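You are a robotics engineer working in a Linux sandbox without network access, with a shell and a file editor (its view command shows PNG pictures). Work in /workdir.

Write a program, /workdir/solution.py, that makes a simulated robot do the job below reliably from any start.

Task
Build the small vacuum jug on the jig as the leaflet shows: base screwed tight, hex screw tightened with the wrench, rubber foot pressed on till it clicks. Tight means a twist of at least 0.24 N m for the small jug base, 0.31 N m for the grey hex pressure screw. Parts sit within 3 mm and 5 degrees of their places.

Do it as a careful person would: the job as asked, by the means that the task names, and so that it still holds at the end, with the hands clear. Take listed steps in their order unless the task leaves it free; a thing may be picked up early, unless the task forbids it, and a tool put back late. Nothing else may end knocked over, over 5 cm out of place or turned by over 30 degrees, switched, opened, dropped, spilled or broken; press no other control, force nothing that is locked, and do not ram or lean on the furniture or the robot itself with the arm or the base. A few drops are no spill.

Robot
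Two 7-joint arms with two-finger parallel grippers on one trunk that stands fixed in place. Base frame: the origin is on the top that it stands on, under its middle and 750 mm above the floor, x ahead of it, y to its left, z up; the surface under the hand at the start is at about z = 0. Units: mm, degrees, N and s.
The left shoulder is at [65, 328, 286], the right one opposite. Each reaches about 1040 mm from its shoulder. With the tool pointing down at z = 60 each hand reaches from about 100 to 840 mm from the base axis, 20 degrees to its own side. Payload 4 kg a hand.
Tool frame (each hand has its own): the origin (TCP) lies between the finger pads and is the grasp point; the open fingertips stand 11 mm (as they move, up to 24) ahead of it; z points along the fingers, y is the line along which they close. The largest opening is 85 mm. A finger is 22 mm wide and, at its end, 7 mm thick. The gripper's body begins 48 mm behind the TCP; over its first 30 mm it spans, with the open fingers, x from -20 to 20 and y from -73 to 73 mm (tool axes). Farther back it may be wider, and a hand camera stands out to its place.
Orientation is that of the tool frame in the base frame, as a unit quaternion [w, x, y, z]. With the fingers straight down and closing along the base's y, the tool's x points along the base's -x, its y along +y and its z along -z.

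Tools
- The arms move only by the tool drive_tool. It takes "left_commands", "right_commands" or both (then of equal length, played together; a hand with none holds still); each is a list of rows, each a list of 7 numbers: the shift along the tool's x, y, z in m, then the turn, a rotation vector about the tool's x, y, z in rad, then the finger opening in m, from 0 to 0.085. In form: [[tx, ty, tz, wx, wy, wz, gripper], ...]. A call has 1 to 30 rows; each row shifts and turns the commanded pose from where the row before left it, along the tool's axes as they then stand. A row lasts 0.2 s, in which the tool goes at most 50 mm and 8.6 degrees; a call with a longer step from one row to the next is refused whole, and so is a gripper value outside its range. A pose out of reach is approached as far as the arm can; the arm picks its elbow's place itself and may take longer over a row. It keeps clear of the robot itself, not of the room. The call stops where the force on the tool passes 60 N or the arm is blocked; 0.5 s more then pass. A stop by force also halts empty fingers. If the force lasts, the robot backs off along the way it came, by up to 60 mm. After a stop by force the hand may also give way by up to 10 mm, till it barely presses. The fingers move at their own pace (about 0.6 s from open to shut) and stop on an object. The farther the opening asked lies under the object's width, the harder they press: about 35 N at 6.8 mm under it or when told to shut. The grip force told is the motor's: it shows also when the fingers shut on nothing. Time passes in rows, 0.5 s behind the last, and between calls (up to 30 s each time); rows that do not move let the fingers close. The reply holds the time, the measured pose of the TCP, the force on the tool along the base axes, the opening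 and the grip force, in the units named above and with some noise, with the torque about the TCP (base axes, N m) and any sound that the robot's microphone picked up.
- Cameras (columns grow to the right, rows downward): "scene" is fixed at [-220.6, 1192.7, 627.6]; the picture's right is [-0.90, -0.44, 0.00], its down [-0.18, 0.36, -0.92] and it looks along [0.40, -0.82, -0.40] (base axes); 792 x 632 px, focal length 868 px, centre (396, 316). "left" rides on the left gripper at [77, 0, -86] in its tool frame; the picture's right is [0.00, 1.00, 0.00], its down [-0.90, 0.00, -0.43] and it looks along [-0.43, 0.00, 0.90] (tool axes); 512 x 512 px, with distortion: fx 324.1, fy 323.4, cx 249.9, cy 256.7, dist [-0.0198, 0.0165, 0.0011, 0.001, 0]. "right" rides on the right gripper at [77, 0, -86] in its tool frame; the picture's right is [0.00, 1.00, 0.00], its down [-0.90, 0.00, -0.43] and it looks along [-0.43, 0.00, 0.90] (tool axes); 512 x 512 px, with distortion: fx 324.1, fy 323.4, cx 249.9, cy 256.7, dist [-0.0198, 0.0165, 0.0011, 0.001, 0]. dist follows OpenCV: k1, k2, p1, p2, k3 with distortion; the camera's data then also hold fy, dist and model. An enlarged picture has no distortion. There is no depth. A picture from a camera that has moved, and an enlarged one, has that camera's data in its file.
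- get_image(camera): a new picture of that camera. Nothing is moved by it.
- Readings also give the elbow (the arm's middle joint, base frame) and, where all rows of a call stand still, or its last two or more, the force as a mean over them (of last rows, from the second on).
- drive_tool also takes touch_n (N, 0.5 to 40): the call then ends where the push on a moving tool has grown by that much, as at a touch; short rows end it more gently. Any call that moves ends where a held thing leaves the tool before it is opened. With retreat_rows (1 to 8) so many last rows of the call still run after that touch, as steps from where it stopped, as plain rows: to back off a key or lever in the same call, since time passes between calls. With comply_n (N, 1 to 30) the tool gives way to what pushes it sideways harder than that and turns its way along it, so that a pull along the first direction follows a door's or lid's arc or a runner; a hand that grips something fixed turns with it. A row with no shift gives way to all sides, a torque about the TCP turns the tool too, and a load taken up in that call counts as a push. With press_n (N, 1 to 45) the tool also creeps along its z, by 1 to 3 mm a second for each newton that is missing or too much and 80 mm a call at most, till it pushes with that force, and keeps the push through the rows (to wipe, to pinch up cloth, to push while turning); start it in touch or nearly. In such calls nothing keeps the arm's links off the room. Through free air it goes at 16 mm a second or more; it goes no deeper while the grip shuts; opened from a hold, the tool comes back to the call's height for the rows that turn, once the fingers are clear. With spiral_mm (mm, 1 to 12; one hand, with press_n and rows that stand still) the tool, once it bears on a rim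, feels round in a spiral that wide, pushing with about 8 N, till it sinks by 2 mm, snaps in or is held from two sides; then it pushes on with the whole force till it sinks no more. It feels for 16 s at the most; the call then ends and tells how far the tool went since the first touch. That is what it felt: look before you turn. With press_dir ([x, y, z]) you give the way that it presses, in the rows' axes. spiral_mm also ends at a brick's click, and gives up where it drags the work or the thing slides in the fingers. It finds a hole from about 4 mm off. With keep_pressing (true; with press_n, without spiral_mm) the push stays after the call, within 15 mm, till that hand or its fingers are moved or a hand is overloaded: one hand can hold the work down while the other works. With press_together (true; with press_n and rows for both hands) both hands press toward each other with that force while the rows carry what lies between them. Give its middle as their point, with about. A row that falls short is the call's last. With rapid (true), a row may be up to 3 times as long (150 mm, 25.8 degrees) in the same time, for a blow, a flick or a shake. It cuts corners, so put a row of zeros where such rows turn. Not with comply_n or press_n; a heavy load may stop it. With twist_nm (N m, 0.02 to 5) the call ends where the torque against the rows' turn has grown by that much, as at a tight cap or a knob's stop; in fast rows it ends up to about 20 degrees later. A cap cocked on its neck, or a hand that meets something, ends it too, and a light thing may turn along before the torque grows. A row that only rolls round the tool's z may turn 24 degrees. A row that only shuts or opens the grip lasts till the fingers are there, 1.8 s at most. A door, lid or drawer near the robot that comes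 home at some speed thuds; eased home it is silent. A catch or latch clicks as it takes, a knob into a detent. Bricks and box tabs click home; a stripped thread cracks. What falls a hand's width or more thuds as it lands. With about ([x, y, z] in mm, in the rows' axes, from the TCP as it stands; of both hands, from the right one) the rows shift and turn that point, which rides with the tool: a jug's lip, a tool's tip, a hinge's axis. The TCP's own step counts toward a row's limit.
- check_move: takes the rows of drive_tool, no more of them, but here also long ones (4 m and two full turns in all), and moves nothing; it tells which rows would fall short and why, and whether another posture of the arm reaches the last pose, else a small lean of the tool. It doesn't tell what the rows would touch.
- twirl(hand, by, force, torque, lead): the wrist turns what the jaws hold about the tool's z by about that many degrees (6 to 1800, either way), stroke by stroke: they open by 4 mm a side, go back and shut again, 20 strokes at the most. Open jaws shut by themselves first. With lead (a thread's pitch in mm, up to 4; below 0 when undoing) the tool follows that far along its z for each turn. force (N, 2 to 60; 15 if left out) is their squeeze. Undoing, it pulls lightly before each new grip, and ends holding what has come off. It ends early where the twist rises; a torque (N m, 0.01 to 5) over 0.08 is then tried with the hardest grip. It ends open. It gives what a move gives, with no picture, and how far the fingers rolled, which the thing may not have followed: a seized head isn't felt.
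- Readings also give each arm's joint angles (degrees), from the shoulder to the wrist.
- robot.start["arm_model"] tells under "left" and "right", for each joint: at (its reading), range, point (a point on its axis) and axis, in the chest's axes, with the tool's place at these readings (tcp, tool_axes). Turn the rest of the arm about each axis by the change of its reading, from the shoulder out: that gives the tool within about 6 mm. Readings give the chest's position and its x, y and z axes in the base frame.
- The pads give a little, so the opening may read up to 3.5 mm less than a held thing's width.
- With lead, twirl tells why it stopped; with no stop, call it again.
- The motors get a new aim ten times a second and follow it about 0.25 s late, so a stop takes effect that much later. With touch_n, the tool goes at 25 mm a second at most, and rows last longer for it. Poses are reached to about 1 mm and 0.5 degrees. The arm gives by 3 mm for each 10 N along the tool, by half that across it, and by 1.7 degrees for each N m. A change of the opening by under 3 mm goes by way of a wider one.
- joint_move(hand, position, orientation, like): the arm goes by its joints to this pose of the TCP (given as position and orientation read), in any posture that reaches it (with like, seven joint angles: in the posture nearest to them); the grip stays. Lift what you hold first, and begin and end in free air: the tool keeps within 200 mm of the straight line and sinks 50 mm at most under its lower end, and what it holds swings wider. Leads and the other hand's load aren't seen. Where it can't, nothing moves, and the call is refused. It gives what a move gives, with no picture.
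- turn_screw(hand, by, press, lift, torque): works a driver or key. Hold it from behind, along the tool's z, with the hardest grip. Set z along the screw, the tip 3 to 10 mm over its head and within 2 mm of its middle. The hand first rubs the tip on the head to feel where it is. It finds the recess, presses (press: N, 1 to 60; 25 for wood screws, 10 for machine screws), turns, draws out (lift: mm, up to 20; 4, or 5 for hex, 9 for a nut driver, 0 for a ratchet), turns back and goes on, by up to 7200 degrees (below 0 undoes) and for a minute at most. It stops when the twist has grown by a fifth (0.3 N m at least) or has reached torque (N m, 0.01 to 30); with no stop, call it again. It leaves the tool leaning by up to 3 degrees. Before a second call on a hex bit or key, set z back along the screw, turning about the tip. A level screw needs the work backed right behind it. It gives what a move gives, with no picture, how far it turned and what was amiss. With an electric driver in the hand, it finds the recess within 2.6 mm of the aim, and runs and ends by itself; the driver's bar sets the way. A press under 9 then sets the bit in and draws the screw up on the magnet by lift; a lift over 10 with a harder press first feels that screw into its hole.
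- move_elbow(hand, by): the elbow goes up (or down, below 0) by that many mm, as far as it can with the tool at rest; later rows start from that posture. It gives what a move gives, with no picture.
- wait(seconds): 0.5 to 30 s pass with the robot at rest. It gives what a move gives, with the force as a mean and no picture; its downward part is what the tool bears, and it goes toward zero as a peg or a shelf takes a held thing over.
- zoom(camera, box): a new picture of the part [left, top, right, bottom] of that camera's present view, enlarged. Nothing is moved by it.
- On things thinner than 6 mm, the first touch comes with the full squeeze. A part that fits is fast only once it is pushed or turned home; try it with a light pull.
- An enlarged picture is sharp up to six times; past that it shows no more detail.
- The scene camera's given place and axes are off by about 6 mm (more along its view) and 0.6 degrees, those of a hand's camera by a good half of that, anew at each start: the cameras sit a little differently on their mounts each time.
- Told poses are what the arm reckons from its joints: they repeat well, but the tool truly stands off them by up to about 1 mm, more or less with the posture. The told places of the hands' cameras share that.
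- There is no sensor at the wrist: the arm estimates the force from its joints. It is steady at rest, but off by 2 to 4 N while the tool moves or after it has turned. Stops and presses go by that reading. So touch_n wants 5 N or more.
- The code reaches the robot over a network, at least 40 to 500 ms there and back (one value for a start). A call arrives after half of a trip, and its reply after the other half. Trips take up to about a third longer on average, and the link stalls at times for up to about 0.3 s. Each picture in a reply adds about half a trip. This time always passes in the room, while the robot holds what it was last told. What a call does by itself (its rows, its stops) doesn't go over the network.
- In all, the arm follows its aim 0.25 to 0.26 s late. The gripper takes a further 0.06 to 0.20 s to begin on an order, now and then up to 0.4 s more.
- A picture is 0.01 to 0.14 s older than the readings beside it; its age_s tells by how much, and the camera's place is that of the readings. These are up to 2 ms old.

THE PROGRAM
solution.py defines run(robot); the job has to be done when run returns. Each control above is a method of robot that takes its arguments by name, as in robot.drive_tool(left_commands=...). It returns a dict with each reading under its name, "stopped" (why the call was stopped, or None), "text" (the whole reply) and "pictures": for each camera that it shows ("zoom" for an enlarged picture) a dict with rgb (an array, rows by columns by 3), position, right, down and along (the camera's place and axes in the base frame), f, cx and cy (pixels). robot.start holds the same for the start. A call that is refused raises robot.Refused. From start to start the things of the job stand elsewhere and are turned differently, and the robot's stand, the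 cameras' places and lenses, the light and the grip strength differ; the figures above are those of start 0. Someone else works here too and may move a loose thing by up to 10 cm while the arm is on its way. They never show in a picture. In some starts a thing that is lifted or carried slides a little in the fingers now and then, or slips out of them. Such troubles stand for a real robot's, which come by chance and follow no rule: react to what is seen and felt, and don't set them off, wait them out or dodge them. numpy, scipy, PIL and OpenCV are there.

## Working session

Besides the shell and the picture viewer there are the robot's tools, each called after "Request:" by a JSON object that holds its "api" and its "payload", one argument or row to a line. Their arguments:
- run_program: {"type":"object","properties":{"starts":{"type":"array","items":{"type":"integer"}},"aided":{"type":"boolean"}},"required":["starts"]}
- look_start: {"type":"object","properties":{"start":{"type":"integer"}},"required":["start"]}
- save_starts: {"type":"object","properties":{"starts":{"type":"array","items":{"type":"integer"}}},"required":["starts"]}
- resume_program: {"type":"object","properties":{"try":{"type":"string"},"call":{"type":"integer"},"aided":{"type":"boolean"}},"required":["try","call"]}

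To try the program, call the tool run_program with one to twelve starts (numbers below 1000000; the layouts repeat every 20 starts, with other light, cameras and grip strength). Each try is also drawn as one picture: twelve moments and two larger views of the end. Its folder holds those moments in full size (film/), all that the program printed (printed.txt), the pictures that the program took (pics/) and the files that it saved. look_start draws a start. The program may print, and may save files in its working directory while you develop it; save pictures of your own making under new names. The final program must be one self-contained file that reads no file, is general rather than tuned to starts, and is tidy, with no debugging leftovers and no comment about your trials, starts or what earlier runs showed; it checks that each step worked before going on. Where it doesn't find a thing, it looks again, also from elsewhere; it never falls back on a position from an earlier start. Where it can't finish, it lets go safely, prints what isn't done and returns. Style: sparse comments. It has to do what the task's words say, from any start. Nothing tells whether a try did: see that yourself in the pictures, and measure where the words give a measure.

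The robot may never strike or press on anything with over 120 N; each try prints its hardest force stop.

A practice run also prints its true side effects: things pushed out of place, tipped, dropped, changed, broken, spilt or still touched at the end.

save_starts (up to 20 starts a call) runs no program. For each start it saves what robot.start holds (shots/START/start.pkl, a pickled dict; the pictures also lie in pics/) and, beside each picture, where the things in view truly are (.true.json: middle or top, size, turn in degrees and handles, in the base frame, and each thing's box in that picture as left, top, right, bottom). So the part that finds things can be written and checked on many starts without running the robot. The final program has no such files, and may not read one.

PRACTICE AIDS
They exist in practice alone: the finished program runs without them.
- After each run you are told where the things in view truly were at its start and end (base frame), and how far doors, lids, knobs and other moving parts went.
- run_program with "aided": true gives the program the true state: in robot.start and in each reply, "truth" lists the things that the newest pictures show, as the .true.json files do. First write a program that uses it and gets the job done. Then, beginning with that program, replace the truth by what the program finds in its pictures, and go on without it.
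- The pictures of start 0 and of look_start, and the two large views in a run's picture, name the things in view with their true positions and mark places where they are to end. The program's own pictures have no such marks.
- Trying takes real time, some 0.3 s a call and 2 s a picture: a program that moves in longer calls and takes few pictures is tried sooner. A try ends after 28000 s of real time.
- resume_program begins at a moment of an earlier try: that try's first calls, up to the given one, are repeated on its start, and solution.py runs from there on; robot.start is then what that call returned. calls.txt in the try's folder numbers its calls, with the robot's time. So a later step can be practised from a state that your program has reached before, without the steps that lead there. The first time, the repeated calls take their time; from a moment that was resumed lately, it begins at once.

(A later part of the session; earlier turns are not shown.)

```bash
cd /workdir && wc -l src/*.py && cat src/e_job.py
```

```text
  102 src/a_geo.py
  100 src/b_shapes.py
  282 src/c_vision.py
  241 src/d_arm.py
  597 src/e_job.py
 1322 total
# The job

@dataclass
class Part:
    width: float  # between the pads
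    hold: float  # height of the fingertips over its bottom
    height: float
    radius: float
    entry: float  # height of its bottom where it meets the jug
    seat: float  # height of its bottom once it is set down
    slack: float  # if it stops more than this over its seat, it has caught on something
    mate: str = None  # the part that it is centred on
    feel: tuple = None  # opening and height at which the fingertips can rest on it
    pitch: float = 0.0
    thread: float = 0.0  # how far it sinks when screwed home
    tight: float = 0.0  # N m


PARTS = {
    "shell": Part(71.5, 79, 106, 64, 124, 10, 5),
    "ring": Part(42.9, -3, 6, 22, 127, 120.5, 2),
    "liner": Part(56.5, 90, 132, 29, 124, 29, 5, feel=(22, 125)),
    "cushion": Part(42.9, 2, 15, 22, 161, 152, 3, feel=(8, 15.5)),
    "base": Part(51.5, 55, 75, 36, 167, 112, 2.2, "shell", (42, 75.5), pitch=3, thread=6, tight=0.24),
    "screw": Part(27.3, 12.5, 22, 16, 181, 171, 2.2, "base", (6, 22.5), pitch=2, thread=4.4),
    "wrench": Part(36.2, 32, 72, 35, 192, 175.5, 5, "screw", tight=0.31),
    "foot": Part(58, 2, 22, 29, 189, 174, 3, "base", (20, 22.2)),
}
# Grips on a part that lies, and on one that is upside down: place on its axis, depth of the fingertips past it, width.
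WAISTS = {"shell": [(98, 11, 71.5)], "ring": [(3, 5, 42.9)], "liner": [(100, 9, 56.5)], "cushion": [(5, 11, 42.9)],
          "base": [(69, 9, 51.5), (11, 11, 71.4)], "screw": [(16.5, 4, 30.8)],
          "wrench": [(46, 5, 36.2), (16, 10, 42.4)], "foot": [(11, 11, 58)]}
SWINGS = [(0, 0)] + [(2, angle) for angle in range(-51, 52, 6)]
WORST_COST = 130
PECKS = lattice(*[np.linspace(-3, 3, 25)] * 2)


@dataclass
class Move:
    cost: float = WORST_COST
    arm: Arm = None
    grip: np.ndarray = None  # the part's pose in the tool
    target: np.ndarray = None


def grasp(name, pose, yaw, lean=0.0):
    """The tool's pose for holding an upright part."""
    part = PARTS[name]
    slant = np.sin(np.radians(lean))
    hold = max(part.hold, 1.5 - pose[2, 3]) + 11 * abs(slant) * (1 - abs(slant))
    return shift(*placed(pose, [0, 0, hold])) @ pointing(yaw, lean) @ shift(-11 * slant, 0, -fingertip(part.width))


def waist(name, pose):
    return WAISTS[name][-1 if tilt_of(pose) > 120 else 0]


def waist_grasp(name, pose, yaw, lean):
    """The tool's pose for holding a fallen part, with the fingertips short of the end that they point to."""
    station, depth, width = waist(name, pose)
    across, _, along = pose[:3, 2] @ pointing(yaw, lean)[:3, :3]
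    margin = 2.5 + depth * abs(along) + 11 * abs(across)
    station = min(station, PARTS[name].height - margin) if along > 0 else max(station, margin)
    return shift(*placed(pose, [0, 0, station])) @ pointing(yaw, lean) @ shift(z=depth - fingertip(width))


def grasps(name, pose):
    if not upright(pose):
        yaw, step = (heading(pose[:, 2]), 180) if sideways(pose) else (yaw_of(pose) + 90, SHAPES[name].period or 30)
        leans = (-60, -52, -45, -38, -30, -16, 0, 16, 25, 35)
        tools = [waist_grasp(name, pose, yaw + k, lean) for k in range(0, 360, step) for lean in leans]
        if name == "wrench" and tilt_of(pose) < 120:
            # A finger fits between its socket and its bar only if it slants little.
            return [tool for tool in tools if abs(tool[:, 2] @ pose[:, 2]) < 0.56]
        return tools
    turns = {"shell": [a + b for a in (-90, 90) for b in range(-40, 41, 10)], "screw": range(0, 360, 60),
             "wrench": (0, 180)}.get(name, range(0, 360, 15))
    leans = (0, 10, 20, -10, -20) if name == "wrench" else (0, 10, 20, 28, 35, -15)
    return [grasp(name, pose, yaw_of(pose) + k, lean) for k in turns for lean in leans]


def body(name, pose):
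    return placed(pose, np.vstack(SHAPES[name].solids + SHAPES[name].rims))


def raised(tool, name, pose, gap):
    """The tool lifted till its fingertips are a gap over the part."""
    tips = placed(tool, lattice((-11, 11), [0], [fingertip(PARTS[name].width)]))
    return shift(z=body(name, pose)[:, 2].max() + gap - tips[:, 2].min()) @ tool


class Job:
    def __init__(self, robot):
        self.setbacks = (Trouble, robot.Refused)
        self.arms = [Arm(robot, side) for side in SHOULDERS]
        self.things = {}
        self.sources = defaultdict(list)  # poses on the bench that each part was taken from
        self.doubts = defaultdict(list)  # poses at which each part could not be taken
        self.last_seen = {}
        self.blocked = []
        self.clutter = np.zeros((0, 3))
        self.skyline = 135
        self.held = self.grip = None

    def use(self, arm):
        if arm is not self.arm or abs(arm.joints[2]) > 50:
            self.arm.park()
        self.arm = arm
        return arm

    # Finding things

    def survey(self):
        self.things.clear()
        for arm in self.arms:
            arm.unfold()
        sweeps = [self.use(arm).sweep() for arm in self.arms]
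        views = sum(sweeps, [])
        self.map_bench(views)
        if not self.spot("jig", views):
            self.search("jig")
        for arm, sweep in zip(self.arms[::-1], sweeps[::-1]):
            self.measure_jig(self.use(arm), sweep)
        for name in ("cushion", "base", "shell", "foot", "screw", "ring", "wrench", "liner"):
            if not self.spot(name, views, fallen=False):
                self.spot(name, views)
        self.map_bench(views)

    def map_bench(self, views):
        self.clutter, fence = surroundings(views)
        for name in set(self.things) - {"ring"}:
            self.clutter = self.clutter[depth_within(body(name, self.things[name]), self.clutter) < -12]
        for arm in self.arms:
            arm.clutter, arm.fence = self.clutter, fence

    def measure_jig(self, arm, sweep):
        post, views = origin(self.things["jig"]), list(sweep)
        for roll, height, back in ((-110, 300, 30), (-35, 215, 45), (35, 300, 10), (110, 215, 45)):
            arm.travel(shift(*post[:2], height) @ pointing(arm.facing(post) + roll) @ shift(-back), self.skyline, 80)
            views.append(arm.look(post + [0, 0, 30], 105))
        arm.mount, arm.jig = calibrate(views, self.things["jig"])
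        arm.cast = colour_cast(views[-4:], arm.jig)
        for view in sweep:
            view.recolour(arm.cast)
        self.things["jig"] = arm.jig

    def sightings(self, name, views, near, radius, strictness, fallen=True):
        """The poses that a thing may have, best first, within the radius and where nothing else is known to stand."""
        free = (norm((BENCH - near)[:, :2], axis=1) < radius).reshape(len(BENCH_X), -1).astype(np.uint8)
        taken = [placed(pose, solid) for other, pose in self.things.items() for solid in SHAPES[other].solids]
        taken += [point + lattice((-7, 7), (-7, 7), [0]) for point in self.clutter if abs(point[2]) > 80 and name in PARTS]
        for points in taken if radius > 50 else []:
            cells = (points[:, 1::-1] - [BENCH_Y[0], BENCH_X[0]]) / 4
            cv2.fillConvexPoly(free, cv2.convexHull(cells.round().astype(np.int32)), 0)
        found = [(score * 0.8 ** sum(alike(pose, doubted) for doubted in self.doubts[name]), pose)
                 for stance in stances(name) if fallen or upright(stance[0])
                 for score, pose in candidates(views, name, BENCH[free.ravel() > 0], stance)
                 if score > strictness * SHAPES[name].least]
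        return [pose for _, pose in sorted(found, key=lambda pair: -pair[0])]

    def spot(self, name, views, near=(0, 0, 0), radius=np.inf, strictness=1.0, fallen=True):
        for pose in self.sightings(name, views, near, radius, strictness, fallen)[:1]:
            self.things[name] = pose
        return name in self.things

    def forget(self, name):
        self.last_seen[name] = self.things.pop(name)

    def look_around(self, point, radius):
        return self.use(min(self.arms, key=lambda arm: norm(point - arm.shoulder))).look_around(point, radius)

    def outlooks(self, name):
        """Views of where a thing was last, then of the whole bench from ever more places."""
        if name in self.last_seen:
            last = origin(self.last_seen[name]) * [1, 1, 0]
            yield self.look_around(last, 500), last, 340
        views = []
        for bearings, distance, height in ((range(-75, 70, 35), 330, 380), (range(-120, 130, 40), 180, 430)):
            for arm in self.arms:
                views += self.use(arm).sweep(bearings, distance=distance, height=height)
            yield views, (0, 0, 0), np.inf

    def search(self, name):
        """Looks for a thing, and examines what may be it more closely."""
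        solids, examined = SHAPES[name].solids, []
        radius = np.ptp(np.vstack(solids), axis=0).max() / 2 + 35
        for count, outlook in enumerate(self.outlooks(name), 1):
            for glimpse in self.sightings(name, *outlook, strictness=0.3):
                middle = placed(glimpse, solids[0]).mean(0)
                if len(examined) < 3 * count and all(norm((middle - other)[:2]) > 25 for other in examined):
                    examined.append(middle)
                    if self.spot(name, self.look_around(middle, radius), middle, 35, strictness=0.7):
                        return
            if count == 1 and self.sources[name] and self.seen_askew(name):
                return
        raise Trouble(f"the {name} is nowhere to be seen")

    def seen_askew(self, name):
        part = PARTS[name]
        seat = shift(*origin(self.things["jig"])[:2], part.seat) @ turn(z=yaw_of(self.last_seen[name]))
        pose, score = fit_askew(self.look_around(placed(seat, [0, 0, part.height]), part.radius + 35), name, seat)
        if score > 0.15:
            self.things[name] = pose
        return name in self.things

    def still_there(self, name):
        """A part found by a search needs a lower score; if it lies, a poor view does not replace the search's fit."""
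        if name not in self.last_seen:
            return self.sight(name)
        if not sideways(self.things[name]):
            return self.sight(name, least=0.12)
        return self.measure(name) > 0.08

    def measure(self, name, reach=6, doubt=0, least=0.17):
        """Fits a thing from close by and returns the score; a fit that scores enough is kept."""
        part, pose = PARTS[name], self.things[name]
        view = self.arm.look(placed(pose, [0, 0, 0.65 * part.height]), max(part.radius, 0.5 * part.height) + 15)
        pose, score = refit([view], name, pose, reach, doubt)
        if score > least:
            self.things[name] = pose
        return score

    def sight(self, name, reach=6, doubt=0, least=0.17):
        return self.measure(name, reach, doubt, least) > least

    def obstacles(self, name):
        others = [body(other, pose) for other, pose in self.things.items() if other != name]
        points = np.vstack([ROBOT, self.clutter, self.arm.fence, *others])
        points = points[np.argsort(-points[:, 2])]
        return points[np.unique((points[:, :2] / 4).round(), axis=0, return_index=True)[1]]

    # Picking up and carrying

    def cost(self, arm, name, pose, tool, obstacles):
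        """How awkward and how tight it is to hold a part at a pose. What a raised part rests on is no obstacle."""
        part = PARTS[name]
        aloft = shift(z=self.skyline + part.hold + 45 - tool[2, 3]) @ tool
        strain = (arm.strain(tool) + arm.strain(aloft)) / 2
        if strain == np.inf:
            return strain
        apart = norm(obstacles[:, :2] - origin(pose)[:2], axis=1)
        near = obstacles[(apart < 470) & (apart > (60 if upright(pose) and pose[2, 3] > 5 else 0))]
        return strain + (max(14 - clearance(tool, min(part.width + 14, WIDE_OPEN), near), 0) / 3) ** 2

    def plan(self, name, pose, targets, obstacles, limit=WORST_COST):
        """The easiest move that takes a part from a pose to one of an arm's targets."""
        picks = []
        for arm, tool in product(self.arms, grasps(name, pose)):
            failures = sum(arm is other and norm(step_between(tool, tried)) < 25 for other, tried in self.blocked)
            picks.append((self.cost(arm, name, pose, tool, obstacles) + 20 * failures, arm, tool))
        best = Move(limit)
        for cost, arm, tool in sorted(picks, key=lambda pick: pick[0]):
            hand = inv(pose) @ tool
            for target in targets[arm] if cost < best.cost else []:
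                total = cost + self.cost(arm, name, target, target @ hand, obstacles) + norm(origin(target - pose)) / 200
                if total < best.cost:
                    best = Move(total, arm, inv(hand), target)
        return best

    def free_places(self, obstacles):
        """A few roomy places on the bench within easy reach of each arm."""
        places = lattice(range(160, 570, 20), range(-560, 620, 20))
        room = np.array([norm(obstacles[:, :2] - place, axis=1).min() for place in places])
        for arm, distance in product(self.arms, (320, 420, 540)):
            yield places[(np.minimum(room, 140) - abs(norm(places - arm.shoulder[:2], axis=1) - distance) / 5).argmax()]

    def route(self, name, targets):
        """The next move, and whether it is the last: a part may first go to a free place to be righted or regripped."""
        pose, obstacles = self.things[name], self.obstacles(name)
        best = direct = self.plan(name, pose, targets, obstacles) if upright(pose) else Move()
        spins = [0] if upright(pose) or sideways(pose) else range(0, 360, SHAPES[name].period or 30)
        handy = []
        for rest, _, period in stances(name)[:1 if upright(pose) else None]:
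            if best.cost < 30:
                break
            spots = [shift(*place) @ turn(z=yaw) @ rest for place in self.free_places(obstacles) for yaw in range(0, 360, 30)]
            handy += [spot @ turn(z=spin) for spot in spots if not period or self.plan(name, spot, targets, obstacles, 23).arm
                      for spin in (spins if sideways(rest) else [0])]
            targets = dict.fromkeys(self.arms, list(handy))
            move = self.plan(name, pose, targets, obstacles, best.cost - 15)
            best = move if move.arm else best
        return best, best is direct

    def pick(self, name, targets):
        """Takes a part from wherever it has got to; returns the target chosen for it."""
        for _ in range(10):
            if name not in self.things:
                self.search(name)
            pose = self.things[name]
            move, last = self.route(name, targets)
            if move.arm is None:
                self.forget(name)
                raise Trouble(f"the {name} is out of reach")
            tool = pose @ inv(move.grip)
            self.use(move.arm).jaws = WIDE_OPEN
            try:
                self.arm.travel(raised(tool, name, pose, 45), self.skyline, 55)
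                if not self.still_there(name):
                    self.lose_track(name)
                elif norm(step_between(pose, self.things[name])) < 6:
                    self.take(name, move.grip)
            except Blocked:
                self.blocked.append((self.arm, tool))
                self.lose_track(name)
            if self.held and last:
                return move.target
            if self.held:
                self.set_down(move.target)
                if not upright(move.target):
                    self.forget(name)
        raise Trouble(f"the {name} could not be picked up")

    def lose_track(self, name):
        if not (self.over_jig(self.things[name]) and self.seen_in_place(name)):
            self.doubts[name].append(self.things[name])
            self.forget(name)

    def take(self, name, grip):
        arm, part, pose = self.arm, PARTS[name], self.things[name]
        tool = pose @ inv(grip)
        width = part.width if upright(pose) else waist(name, pose)[2]
        arm.jaws = min(width + 14, WIDE_OPEN)
        arm.reach(tool, [raised(tool, name, pose, 8)], pace=5, touch_n=7)
        arm.close_on(width)
        self.held, self.grip = name, inv(arm.tool) @ pose
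        self.grip[1, 3] = 0
        if not self.over_jig(pose):
            self.sources[name].append(pose)
        arm.rise(arm.tool[2, 3] + 25, pace=7)

    def check_grip(self, slips):
        arm, name, part = self.arm, self.held, PARTS[self.held]
        pose = arm.tool @ self.grip
        view = arm.look(placed(pose, [0, 0, 0.65 * part.height]), max(part.radius + 20, 0.45 * part.height))
        pose, score = fit_held(view, name, pose, arm.tool, slips)
        if score < (0.12 if name in self.last_seen else 0.17):
            raise Trouble(f"the {name} has shifted in the fingers")
        self.grip = inv(arm.tool) @ pose

    def carry(self, pose):
        """Brings the held part to a pose, over everything that stands on the bench."""
        goal = pose @ inv(self.grip)
        hang = max(tool[2, 3] - body(self.held, tool @ self.grip)[:, 2].min() for tool in (self.arm.tool, goal))
        self.arm.travel(goal, self.skyline, 25 + max(hang, 30), 60 if self.held == "wrench" else BERTH)

    def release(self):
        arm, name = self.arm, self.held
        self.things[name], self.held = arm.tool @ self.grip, None
        arm.let_go()
        if name == "wrench" and tilt_of(arm.tool) < 130:
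            # Its bar may rest on the slanting fingers.
            arm.drive([shift(z=-5) @ arm.tool], pace=5)
        arm.drive([arm.tool @ shift(z=-50)], pace=15)
        arm.rise(raised(arm.tool, name, self.things[name], 20)[2, 3], pace=15)

    def set_down(self, pose):
        arm, name = self.arm, self.held
        self.carry(shift(z=45 if upright(self.sources[name][-1]) else 80) @ pose)
        if upright(pose) and not upright(self.sources[name][-1]) and PARTS[name].height >= 75:
            self.check_grip(SWINGS)
            swung = tilt_of(arm.tool @ self.grip) > 6
            if swung and self.cost(arm, name, pose, pose @ inv(self.grip), self.obstacles(name)) > 50:
                raise Trouble(f"the {name} has swung too far in the fingers")
            arm.reach(shift(z=35) @ pose @ inv(self.grip), spin=4)
        for pace in (2.5, 1):
            arm.drive([shift(z=-12) @ pose @ inv(self.grip)], pace=pace, touch_n=5)
        self.release()
        self.things[name] = pose

    # Work on the jig

    def over_jig(self, pose):
        return norm((origin(pose) - origin(self.things["jig"]))[:2]) < 20

    def seats(self, name, arm):
        """The poses in which an arm may set a part on the jig."""
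        period = {"shell": 360, "wrench": 60}.get(name, 20)
        yaw = yaw_of(self.things["screw"] if name == "wrench" else arm.jig)
        return [shift(*origin(arm.jig)[:2], PARTS[name].seat) @ turn(z=yaw + k) for k in range(0, 360, period)]

    def aim(self, target):
        """Holds the part beside the jug, looks at both and returns the target centred on the mating part."""
        name, part = self.held, PARTS[self.held]
        aside = [0, 0, 0] if part.mate is None else [35, 50, 0] if name == "wrench" else [part.radius + 25, 0, 0]
        aside = placed(turn(z=yaw_of(target @ inv(self.grip))), aside)
        self.carry(shift(*aside[:2], part.entry - part.seat + 30) @ target)
        self.check_grip([(depth, 0) for depth in (0, -4, -8, -12, *np.arange(3, part.height - part.hold, 4))])
        if part.mate is None or not self.sight(part.mate, 3):
            return target
        spin = wrap(yaw_of(self.things["screw"]) - yaw_of(target), 60) if name == "wrench" else 0
        return nudged(target, [*(origin(self.things[part.mate]) - origin(target))[:2], 0, 0, 0, spin])

    def lower(self, target):
        """Feels the held part down onto its seat, trying the likeliest spot nearby wherever it catches."""
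        arm, part = self.arm, PARTS[self.held]
        seated = target @ inv(self.grip)
        gap = (arm.tool @ self.grip)[2, 3] - part.seat - 5
        odds = np.exp(-0.4 * norm(PECKS, axis=1) ** 2)
        arm.reach(shift(z=gap + 5) @ seated, pace=15)
        for _ in range(10):
            goal = shift(*PECKS[odds.argmax()]) @ seated
            arm.drive([shift(z=gap + 3) @ goal], pace=5)
            if not (gap > 25 and arm.drive([shift(z=20) @ goal], pace=4, touch_n=6)):
                arm.drive([shift(z=0 if self.held == "ring" else -12) @ goal], pace=1.5, touch_n=5)
            *touched, gap = origin(arm.tool @ self.grip) - origin(target)
            if gap < part.slack:
                return True
            odds *= 0.05 + 0.95 * ramp(norm(PECKS - touched, axis=1), 0.4, 1.1)
            arm.drive([shift(z=5) @ arm.tool], pace=5)
        return False

    def hangs_on_post(self, name):
        post = origin(self.arm.jig)
        view = self.arm.look(post + [0, 0, 90], 45)
        return max(refit([view], name, shift(*post[:2], z), 2)[1] for z in range(55, 126, 5)) > 0.21

    def seen_in_place(self, name):
        """Looks down on the jug, from several sides if need be."""
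        arm, part, post = self.arm, PARTS[name], origin(self.arm.jig)
        self.things[name] = shift(*post[:2], part.seat) @ turn(z=yaw_of(self.things[name]))
        top = max(self.skyline, part.seat + part.height)
        arm.jaws = WIDE_OPEN
        for roll in (np.clip(arm.polar(arm.tool)[3], -100, 100), 60, -60):
            arm.travel(shift(*post[:2], top + 50) @ pointing(arm.facing(post) + roll) @ shift(-55), top, 50)
            if name == "ring":
                return not self.hangs_on_post(name)
            if self.sight(name, 3, 30 if SHAPES[name].period else 0, least=0.12):
                return True
        return False

    def feel_height(self, name):
        """Rests the fingertips on a part on the jig and returns the height of its bottom."""
        arm, pose = self.arm, self.things[name]
        opening, rest = PARTS[name].feel
        top = placed(pose, [0, 0, rest + fingertip(opening)])
        tool = shift(*top) @ pointing(arm.facing(top) + np.clip(arm.polar(arm.tool)[3], -100, 100))
        arm.travel(shift(z=25) @ tool, self.skyline, 45)
        arm.set_jaws(opening)
        for _ in range(2):
            if arm.tool[2, 3] > top[2] + 1.5:
                arm.drive([shift(z=-9) @ tool], pace=1.5, touch_n=5)
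        return pose[2, 3] + arm.tool[2, 3] - top[2]

    def put_on(self, name):
        part = PARTS[name]
        target = self.pick(name, {arm: self.seats(name, arm) for arm in self.arms})
        try:
            if not any(self.lower(self.aim(target)) for _ in range(2)):
                raise Trouble(f"the {name} does not go into its place")
            self.release()
        except Lost:
            if not self.over_jig(self.arm.tool @ self.grip):
                raise
            self.release()
        if not self.seen_in_place(name):
            raise Trouble(f"the {name} is not to be seen in its place")
        if part.feel:
            self.things[name][2, 3] = self.feel_height(name)
        if abs(self.things[name][2, 3] - part.seat) > part.slack:
            raise Trouble(f"the {name} does not sit at its height")
        if name != "wrench":
            self.skyline = max(self.skyline, part.seat + part.height)

    def stroke(self, name):
        """Takes a fresh grip and turns a part clockwise; returns the twist that it ended with."""
        arm, part, pose = self.arm, PARTS[name], self.things[name]
        period, yaw = SHAPES[name].period, arm.facing(origin(pose)) + 120
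        spare = (yaw - yaw_of(pose)) % period if period else 0
        tool = grasp(name, pose, yaw - spare)
        above = raised(tool, name, pose, 12)
        arm.rise(above[2, 3], pace=20)
        arm.jaws = part.width + 14
        arm.roll_to(tool)
        arm.reach(tool, [above], pace=5, touch_n=7)
        arm.close_on(part.width)
        idle, lean_in = arm.twist, 1.2 if part.pitch else 0
        angles = np.linspace(0, 240 - spare, int((240 - spare) / 7) + 2)[1:]
        if arm.drive([nudged(tool, [0, 0, -lean_in - part.pitch * angle / 360, 0, 0, -angle]) for angle in angles],
                     twist_nm=0.5):
            # The arm slackens after a stop, so the twist is built up again in small steps.
            for _ in range(18):
                if arm.twist - idle < part.tight + 0.35:
                    arm.drive([arm.tool @ turn(z=2.5)])
        turned = wrap(yaw_of(tool) - yaw_of(arm.tool) - 120) + 120
        self.things[name] = nudged(pose, [0, 0, -part.pitch * turned / 360, 0, 0, -turned])
        self.things[name][2, 3] = max(self.things[name][2, 3], part.seat - part.thread)
        loaded = arm.steady_twist()
        arm.let_go()
        twist = loaded - arm.steady_twist()
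        arm.rise(above[2, 3] + 20, pace=20)
        if period and not self.sight(name, 2, period // 2):
            raise Trouble(f"the {name} is out of sight")
        return twist

    def tighten(self, name):
        """Turns till two strokes have ended with enough twist, as a single reading may be too high."""
        firm = 0
        for _ in range(12):
            firm += self.stroke(name) > PARTS[name].tight + 0.07
            if firm == 2:
                return
        raise Trouble(f"turning the {name} meets too little resistance")

    def check_home(self, name):
        part = PARTS[name]
        self.things[name][2, 3] = part.seat - part.thread
        if self.feel_height(name) > part.seat - part.thread + 2:
            raise Trouble(f"the {name} is tight before it is home")

    # The leaflet's steps

    def screw_base(self):
        self.tighten("base")
        self.check_home("base")

    def remove_wrench(self):
        if "wrench" in self.things and self.over_jig(self.things["wrench"]):
            self.return_wrench()

    def return_wrench(self):
        home = next(filter(upright, self.sources["wrench"]))
        if "wrench" not in self.things or not alike(self.things["wrench"], home):
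            self.set_down(self.pick("wrench", dict.fromkeys(self.arms, [home])))
            if not self.sight("wrench"):
                self.forget("wrench")
                raise Trouble("the wrench does not stand in its place")

    def press_foot(self):
        arm = self.arm
        for force in (20, 35):
            self.feel_height("foot")
            arm.drive([arm.tool] * 8, press_n=force)
            arm.rise(arm.tool[2, 3] + 25, pace=10)
            if "snap" in arm.heard:
                return
        raise Trouble("the foot does not click")

    def steps(self):
        return [("finding the jig", self.survey),
                ("shell on the jig", partial(self.put_on, "shell")),
                ("seal ring in the shell", partial(self.put_on, "ring")),
                ("liner in the shell", partial(self.put_on, "liner")),
                ("cushion on the liner", partial(self.put_on, "cushion")),
                ("base on the shell", partial(self.put_on, "base")),
                ("base screwed tight", self.screw_base),
                ("screw in the base", partial(self.put_on, "screw")),
                ("screw started", partial(self.stroke, "screw")),
                ("wrench on the screw", partial(self.put_on, "wrench")),
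                ("screw tightened", partial(self.tighten, "wrench")),
                ("wrench off the screw", self.remove_wrench),
                ("screw checked", partial(self.check_home, "screw")),
                ("foot on the base", partial(self.put_on, "foot")),
                ("foot pressed home", self.press_foot),
                ("wrench put back", self.return_wrench)]

    def free_hand(self):
        """Puts a held part back; it is looked for afresh, like a lost one."""
        name = self.held
        if name and self.arm.load_width:
            with suppress(Lost):
                self.set_down(self.sources[name][-1])
        if self.held:
            self.release()
        if name:
            self.forget(name)

    def insist(self, step):
        """Repeats a step that fails; a slip says little against trying once more."""
        patience = 20
        while True:
            try:
                return step()
            except self.setbacks as setback:
                patience -= 1 if isinstance(setback, Lost) else 4
                if patience <= 0:
                    raise
                print(f"Trying again: {setback}.")
                self.free_hand()

    def build(self):
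        steps = self.steps()
        try:
            while steps:
                self.insist(steps[0][1])
                steps.pop(0)
            print("The jug is built.")
        except self.setbacks as setback:
            print(f"Stopped: {setback}. Not done: {', '.join(label for label, _ in steps)}.")
        with suppress(*self.setbacks):
            self.free_hand()
        with suppress(*self.setbacks):
            self.arm.park()


def run(robot):
    Job(robot).build()
```

```bash
cd /workdir && cat src/c_vision.py
```

```text
# Vision

SHOULDERS = {"left": np.array([60, 330, 285.8]), "right": np.array([60, -330, 285.8])}
BENCH_X, BENCH_Y = np.arange(-132, 720, 4), np.arange(-640, 720, 4)
BENCH = lattice(BENCH_X, BENCH_Y, [0])
FLOOR, TALLEST = -750, 270


def fingertip(opening):
    """How far the fingertips stand ahead of the TCP."""
    return float(np.interp(opening, [0, 27, 43, 58, 72, 85], [24, 23.3, 21.8, 19.3, 15.7, 11]))


def robot_solids(tool, opening):
    yield placed(tool, lattice((-40, 22), (-75, 75), [-58]))
    for side in (-1, 1):
        tip = lattice((-12, 12), side * (opening / 2 + np.array([-1, 9])), [fingertip(opening) + 1])
        root = lattice((-13, 13), side * (opening / 2 + np.array([-4, 16])), [-52])
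        yield placed(tool, np.vstack([tip, root]))
    for shoulder in SHOULDERS.values():
        yield lathe((50, 0), (55, 330)) + shoulder * [1, 1, 0]
    yield np.vstack([lathe((52, 0), (52, 45)), lattice((-115, 68), (-30, 30), [105])])


class View:
    """A picture without distortion from a hand camera, corrected for its mount's error and its colour cast."""

    def __init__(self, picture, mount, cast, tool, opening):
        self.rgb = picture["rgb"].astype(np.float32)
        self.focal = picture["f"]
        self.centre = np.array([picture["cx"], picture["cy"]]) - 0.5
        self.told = shift(*picture["position"])
        axes = np.c_[picture["right"], picture["down"], picture["along"]]
        self.told[:3, :3] = Rotation.from_matrix(axes).as_matrix()
        self.remount(mount)
        self.recolour(cast)
        self.soft = cv2.GaussianBlur(16 * np.sqrt(self.rgb + 4), (0, 0), 1)
        self.clear = np.ones(self.rgb.shape[:2], np.float32)
        for solid in robot_solids(tool, opening):
            if placed(self.inward, solid)[:, 2].min() > 5:
                cv2.fillConvexPoly(self.clear, cv2.convexHull(self.project(solid).astype(np.int32)), 0)

    def remount(self, mount):
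        self.inward = inv(self.told @ shift(*mount[:3]) @ turn(*mount[3:]))

    def project(self, points):
        x, y, z = self.inward[:3, :3] @ points.reshape(-1, 3).T + self.inward[:3, 3:]
        scale = self.focal / np.maximum(z, 5)
        return np.c_[self.centre[0] + scale * x, self.centre[1] + scale * y].reshape(*points.shape[:-1], 2)

    @staticmethod
    def sample(image, pixels):
        """Reads an image at an array of rows of pixels; outside it reads 0."""
        chunks = np.array_split(np.clip(pixels, -9, 9999).astype(np.float32), len(pixels) // 30000 + 1)
        return np.concatenate([cv2.remap(image, chunk, None, cv2.INTER_LINEAR) for chunk in chunks])

    def recolour(self, cast):
        smooth = cv2.GaussianBlur(self.rgb, (0, 0), 1)
        red, green, blue = cv2.split(np.log(smooth + 8) - np.float32(cast))
        warm, cool = red - green, blue - green
        bench = ramp(warm, -0.05, -0.1) * ramp(cool, 0.08, 0)
        level = smooth[..., 1] / (np.median(smooth[warm < -0.2, 1]) if (warm < -0.2).mean() > 0.1 else 75)
        grey = ramp(abs(warm), 0.2, 0.11) * ramp(cool, 0.28, 0.16)
        black = ramp(level, 0.42, 0.25)
        rough = cv2.blur(abs(green - cv2.blur(green, (7, 7))), (7, 7))
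        tinted = ramp(cool, 0.18, 0.3)
        speck = ramp(cv2.morphologyEx(green, cv2.MORPH_BLACKHAT, np.ones((9, 9))), 0.25, 0.5)
        self.colours = {
            "bench": bench * (1 - black), "pale": grey * (1 - bench) * ramp(level, 0.85, 1.25), "black": black,
            "charcoal": grey * ramp(level, 1.2, 0.9) * ramp(level, 0.12, 0.25),
            "dark": np.maximum(black, grey * ramp(level, 1.2, 0.9)), "red": ramp(warm, 0.5, 0.68),
            "blue": tinted, "pin": cv2.dilate(np.maximum(tinted, speck), np.ones((5, 5))),
            "plain": ramp(rough, 0.035, 0.015)}

    def shows(self, points):
        return self.sample(self.clear, self.project(points)[:, None])[:, 0] > 0.9

    def outline(self, shape, pose):
        """The shape's visible edges: points in its own frame, their pixels and their normals in the picture."""
        covered = np.zeros_like(self.clear)
        loops = []
        for solid in shape.solids:
            pixels = self.project(placed(pose, solid)).astype(np.float32)
            order = cv2.convexHull(pixels, returnPoints=False)[:, 0]
            cv2.fillConvexPoly(covered, pixels[order].round().astype(np.int32), 1)
            loops.append(solid[order])
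        outer = self.clear * (1 - cv2.erode(covered, np.ones((5, 5))))
        eye = origin(inv(self.inward @ pose))
        rims = [] if abs(eye[2]) < 0.5 * norm(eye) else shape.rims if eye[2] > 0 else shape.under
        found = []
        for loop, shown in [(loop, outer) for loop in loops] + [(rim, self.clear) for rim in rims]:
            loop = np.vstack([loop, loop[:1]])
            sides = np.diff(self.project(placed(pose, loop)), axis=0)
            run = np.r_[0, np.cumsum(norm(sides, axis=1) + 1e-6)]
            stops = np.linspace(0, run[-1], int(np.clip(run[-1] / 5, 16, 200)) + 2)[1:-1]
            points = np.stack([np.interp(stops, run, column) for column in loop.T], 1)
            along = sides[np.searchsorted(run, stops) - 1]
            normals = along[:, ::-1] * [1, -1] / (norm(along, axis=1, keepdims=True) + 1e-9)
            pixels = self.project(placed(pose, points))
            keep = self.sample(shown, pixels[None])[0] > 0.99
            found.append(np.c_[points, pixels, normals][keep & (abs(pixels - 255.5) < 250).all(1)])
        return np.split(np.vstack(found), [3, 5], axis=1)

    def contrast(self, pixels, normals, reach):
        """Edge strength from 0 to 1 along each normal, at half-pixel steps from -reach to reach."""
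        spots = pixels[:, None] + np.arange(-reach - 0.5, reach + 0.6, 0.5)[:, None] * normals[:, None]
        shades = self.sample(self.soft, np.clip(spots, 0, len(self.soft) - 1))
        slope = np.square(shades[:, 2:] - shades[:, :-2]).sum(2) ** 0.75
        return slope / (slope + 12)


def colour_match(views, spots, pose, offsets):
    """How well the views show the spots' colours, for the pose shifted by each of the offsets."""
    total, count = np.zeros(len(offsets)), np.full(len(offsets), 0.4)
    for view in views:
        seen = np.flatnonzero(view.shows(placed(pose, spots[0][1]).mean(0) + offsets))
        if not len(seen):
            continue
        score, weight = 1, 1
        for colour, points in spots:
            pixels = view.project(offsets[seen, None] + placed(pose, points))
            clear = view.sample(view.clear, pixels)
            share = (view.sample(view.colours[colour.lstrip("-")], pixels) * clear).sum(1) / (clear.sum(1) + 1e-3)
            score *= 0.05 + 0.95 * (1 - share if colour.startswith("-") else share)
            weight = np.minimum(weight, clear.mean(1))
        total[seen] += score * weight ** 2
        count[seen] += weight ** 2
    return total / count


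def edge_match(views, shape, pose, spread):
    """Lays the outline on the edges near a pose, which may be nudged by up to each row of spread either way."""
    slopes, outlines = [], []
    for view in views:
        points, pixels, normals = view.outline(shape, pose)
        if len(points) >= 12:
            points, pixels, normals = (rows[::len(points) * len(views) // 500 + 1] for rows in (points, pixels, normals))
            moved = [view.project(placed(nudged(pose, step / 50), points)) - pixels for step in spread]
            slopes.append(50 * (np.array(moved) * normals).sum(2))
            outlines.append((view, pixels, normals))
    if not slopes:
        return pose, 0.0
    slopes = np.hstack(slopes)
    reach = int(min(abs(slopes).sum(0).max(), 120)) + 8
    contrast = np.vstack([view.contrast(pixels, normals, reach) for view, pixels, normals in outlines])
    contrast -= uniform_filter1d(contrast, 33)
    count = (41, 25, 13, 7, 5)[len(spread) - 1]
    grid = lattice(*[np.linspace(-1, 1, count)] * len(spread))
    rows = np.arange(len(contrast), dtype=np.float32)[:, None].repeat(len(grid), 1)
    best = np.zeros(len(spread))
    for scale in (1, 0.35, 0.12, 0.04):
        blurred = maximum_filter1d(contrast, 2 * int(1.4 * scale * np.median(norm(slopes, axis=0)) / (count - 1)) + 1)
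        trials = np.clip(best + scale * grid, -1, 1)
        columns = np.float32(2 * slopes.T) @ np.float32(trials.T) + 2 * reach
        scores = cv2.remap(blurred, columns, rows, cv2.INTER_LINEAR).mean(0)
        best = trials[scores.argmax()]
    return nudged(pose, best @ spread), float(scores.max())


def fit(views, shape, pose, spread):
    pose, _ = edge_match(views, shape, pose, spread)
    return edge_match(views, shape, pose, spread / 4)


def refit(views, name, pose, reach, doubt=0):
    """Fits a resting thing anew, within reach of the pose and turned from it by up to doubt."""
    shape = SHAPES[name]
    spread = np.diag([reach, reach, 0, 0, 0, 9])[[0, 1, 5] if shape.period or sideways(pose) else [0, 1]]
    if doubt and not sideways(pose):
        pose, _ = edge_match(views, shape, pose, spread)
        turned = [edge_match(views, shape, pose @ turn(z=yaw), spread) for yaw in range(-doubt, doubt, 15)]
        pose, _ = max(turned, key=lambda match: match[1])
    if name == "wrench" and 60 < tilt_of(pose) < 120 and len(views) > 1:
        # It rolls till one end of its bar rests on something.
        pose, _ = edge_match(views, shape, pose, spread)
        spread = np.vstack([spread * 0.7, np.r_[0, 0, 0, 7 * pose[:3, 2]]])
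    return fit(views, shape, pose, spread)


def fit_held(view, name, pose, tool, slips):
    """Fits a part that may have slid and swung between the pads; slips are pairs of depth and angle to start from."""
    shape, across, up, still = SHAPES[name], tool[:3, 1], np.array([0, 0, 1]), np.zeros(3)
    along, lever = np.cross(across, up), origin(pose) - placed(tool, [0, 0, 10])
    swing = np.r_[np.radians(np.cross(across, lever)), across]
    spread = np.array([np.r_[2 * along, still], np.r_[across, still], np.r_[2.5 * up, still], 3 * swing, np.r_[still, 3 * up]])
    matches = []
    for depth, angle in slips:
        start = shift(z=-depth) @ tool @ shift(z=10) @ turn(y=angle) @ shift(z=-10) @ inv(tool) @ pose
        start, _ = edge_match([view], shape, start, spread[:3 if depth else 2] * (2 if angle else 1))
        if shape.period:
            start, _ = edge_match([view], shape, start, spread[4:] * shape.period / 60)
        found, score = fit([view], shape, start, spread[:5 if shape.period else 4] * [1, 1, depth != 0, 1, 1, 1])
        matches.append((found, score * (max(0.9 - 0.01 * abs(depth), 0.8) - 0.003 * abs(angle) if depth else 1)))
    return max(matches, key=lambda match: match[1])


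def fit_askew(views, name, seat):
    """Fits a part that has caught over its seat, however it is tilted and turned."""
    shape = SHAPES[name]
    middle = shift(z=shape.solids[0][:, 2].mean())
    spread = np.diag([12, 12, 12, 12, 12, 0])[:5]
    tilts = [turn(*tilt) for tilt in lattice(*[range(-45, 46, 15)] * 2) if norm(tilt) < 50]
    matches = [edge_match(views, shape, seat @ middle @ shift(z=9) @ tilt @ inv(middle), spread[:3]) for tilt in tilts]
    matches = [fit(views, shape, pose, spread * 0.7) for pose, _ in sorted(matches, key=lambda match: -match[1])[:4]]
    pose, score = max(matches, key=lambda match: match[1])
    return pose, score * colour_match(views, shape.spots[:1], pose, np.zeros((1, 3)))[0]


def candidates(views, name, places, stance):
    """Where among the places a thing may rest in a stance, as pairs of score and pose."""
    rest, spots, period = stance
    colour, points = spots[0]
    core = placed(rest, points)[::3] * ([0.15, 0.15, 1] if period else 1)
    likely = places[colour_match(views, [(colour, core)], np.eye(4), places) > 0.12]
    if not len(likely):
        return
    yaws = np.arange(0, period if period > 60 else 1, 8 if name in ("jig", "wrench") else 15)
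    scores = np.array([colour_match(views, spots, turn(z=yaw) @ rest, likely) for yaw in yaws])
    tries, apart, turned = (10, 12, 40) if sideways(rest) else (4, 20, 360)
    enough = max(0.1, 0.4 * scores.max())
    for _ in range(tries):
        which, where = np.unravel_index(scores.argmax(), scores.shape)
        if scores[which, where] < enough:
            return
        scores[np.ix_(abs(wrap(yaws - yaws[which])) < turned, norm(likely - likely[where], axis=1) < apart)] = 0
        pose = shift(*likely[where]) @ turn(z=yaws[which]) @ rest
        showing = [view for view in views if view.shows(placed(pose, points)).any()]
        if sideways(rest):
            pose, _ = refit(showing, name, pose, 14)
        pose, edges = refit(showing, name, pose, 7, {"screw": 30, "shell": 180}.get(name, 0))
        yield edges * colour_match(showing, spots, pose, np.zeros((1, 3)))[0], pose


def calibrate(views, jig):
    """Solves a camera's mounting error together with the jig's pose."""
    plate = Shape(SHAPES["jig"].solids, [], [])

    def state(values):
        for view in views:
            view.remount(values[:6])
        return nudged(jig, [*values[6:8], 0, 0, 0, values[8]])

    def misses(values):
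        pose = state(values)
        off = [((view.project(placed(pose, points)) - edges) * normals).sum(1) for view, points, edges, normals in marks]
        return np.concatenate(off + [values[:6] * [0.3, 0.3, 0.2, 3, 3, 3]])

    values = np.zeros(9)
    for shape, reach in ((plate, 30), (plate, 10), (SHAPES["jig"], 5), (SHAPES["jig"], 2)):
        pose, marks = state(values), []
        for view in views:
            points, pixels, normals = view.outline(shape, pose)
            if len(points) >= 12:
                offsets = view.contrast(pixels, normals, reach).argmax(1) / 2 - reach
                marks.append((view, points, pixels + offsets[:, None] * normals, normals))
        values = least_squares(misses, values, loss="cauchy", f_scale=max(0.7, reach / 4), max_nfev=30).x
    return values[:6], state(values)


def colour_cast(views, jig):
    """What a camera makes of the jig's white plate."""
    spots = placed(jig, SHAPES["jig"].spots[0][1])
    shades = np.log(np.vstack([view.sample(cv2.blur(view.rgb, (7, 7)), view.project(spots)[None])[0] for view in views]) + 8)
    return np.median(shades - shades[:, 1:2], axis=0)


def surroundings(views):
    """Points as high as whatever covers the bench may be, and a fence of points where the unknown room begins."""
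    cells = lattice(BENCH_X[::3], BENCH_Y[::3], [0])
    seen, bare = np.zeros((2, len(cells)), bool)
    for view in views:
        shown = view.shows(cells)
        seen |= shown
        bare |= shown & (view.sample(view.colours["bench"], view.project(cells)[:, None])[:, 0] > 0.9)
    covered = (~bare).reshape(len(BENCH_X[::3]), -1).astype(np.uint8)
    cells[:, 2] = np.minimum(24 * cv2.distanceTransform(covered, cv2.DIST_L2, 5).ravel() - 12, TALLEST)
    low, high = np.quantile(cells[bare, :2], [0.002, 0.998], axis=0)
    cells[((cells[:, :2] < low) | (cells[:, :2] > high)).any(1), 2] = FLOOR
    fence = [lattice([high[0]], BENCH_Y[::8], [900]), lattice(BENCH_X[::8], (low[1] - 200, high[1] + 200), [900])]
    return cells[seen & ~bare | (cells[:, 2] == FLOOR)], np.vstack(fence)
```

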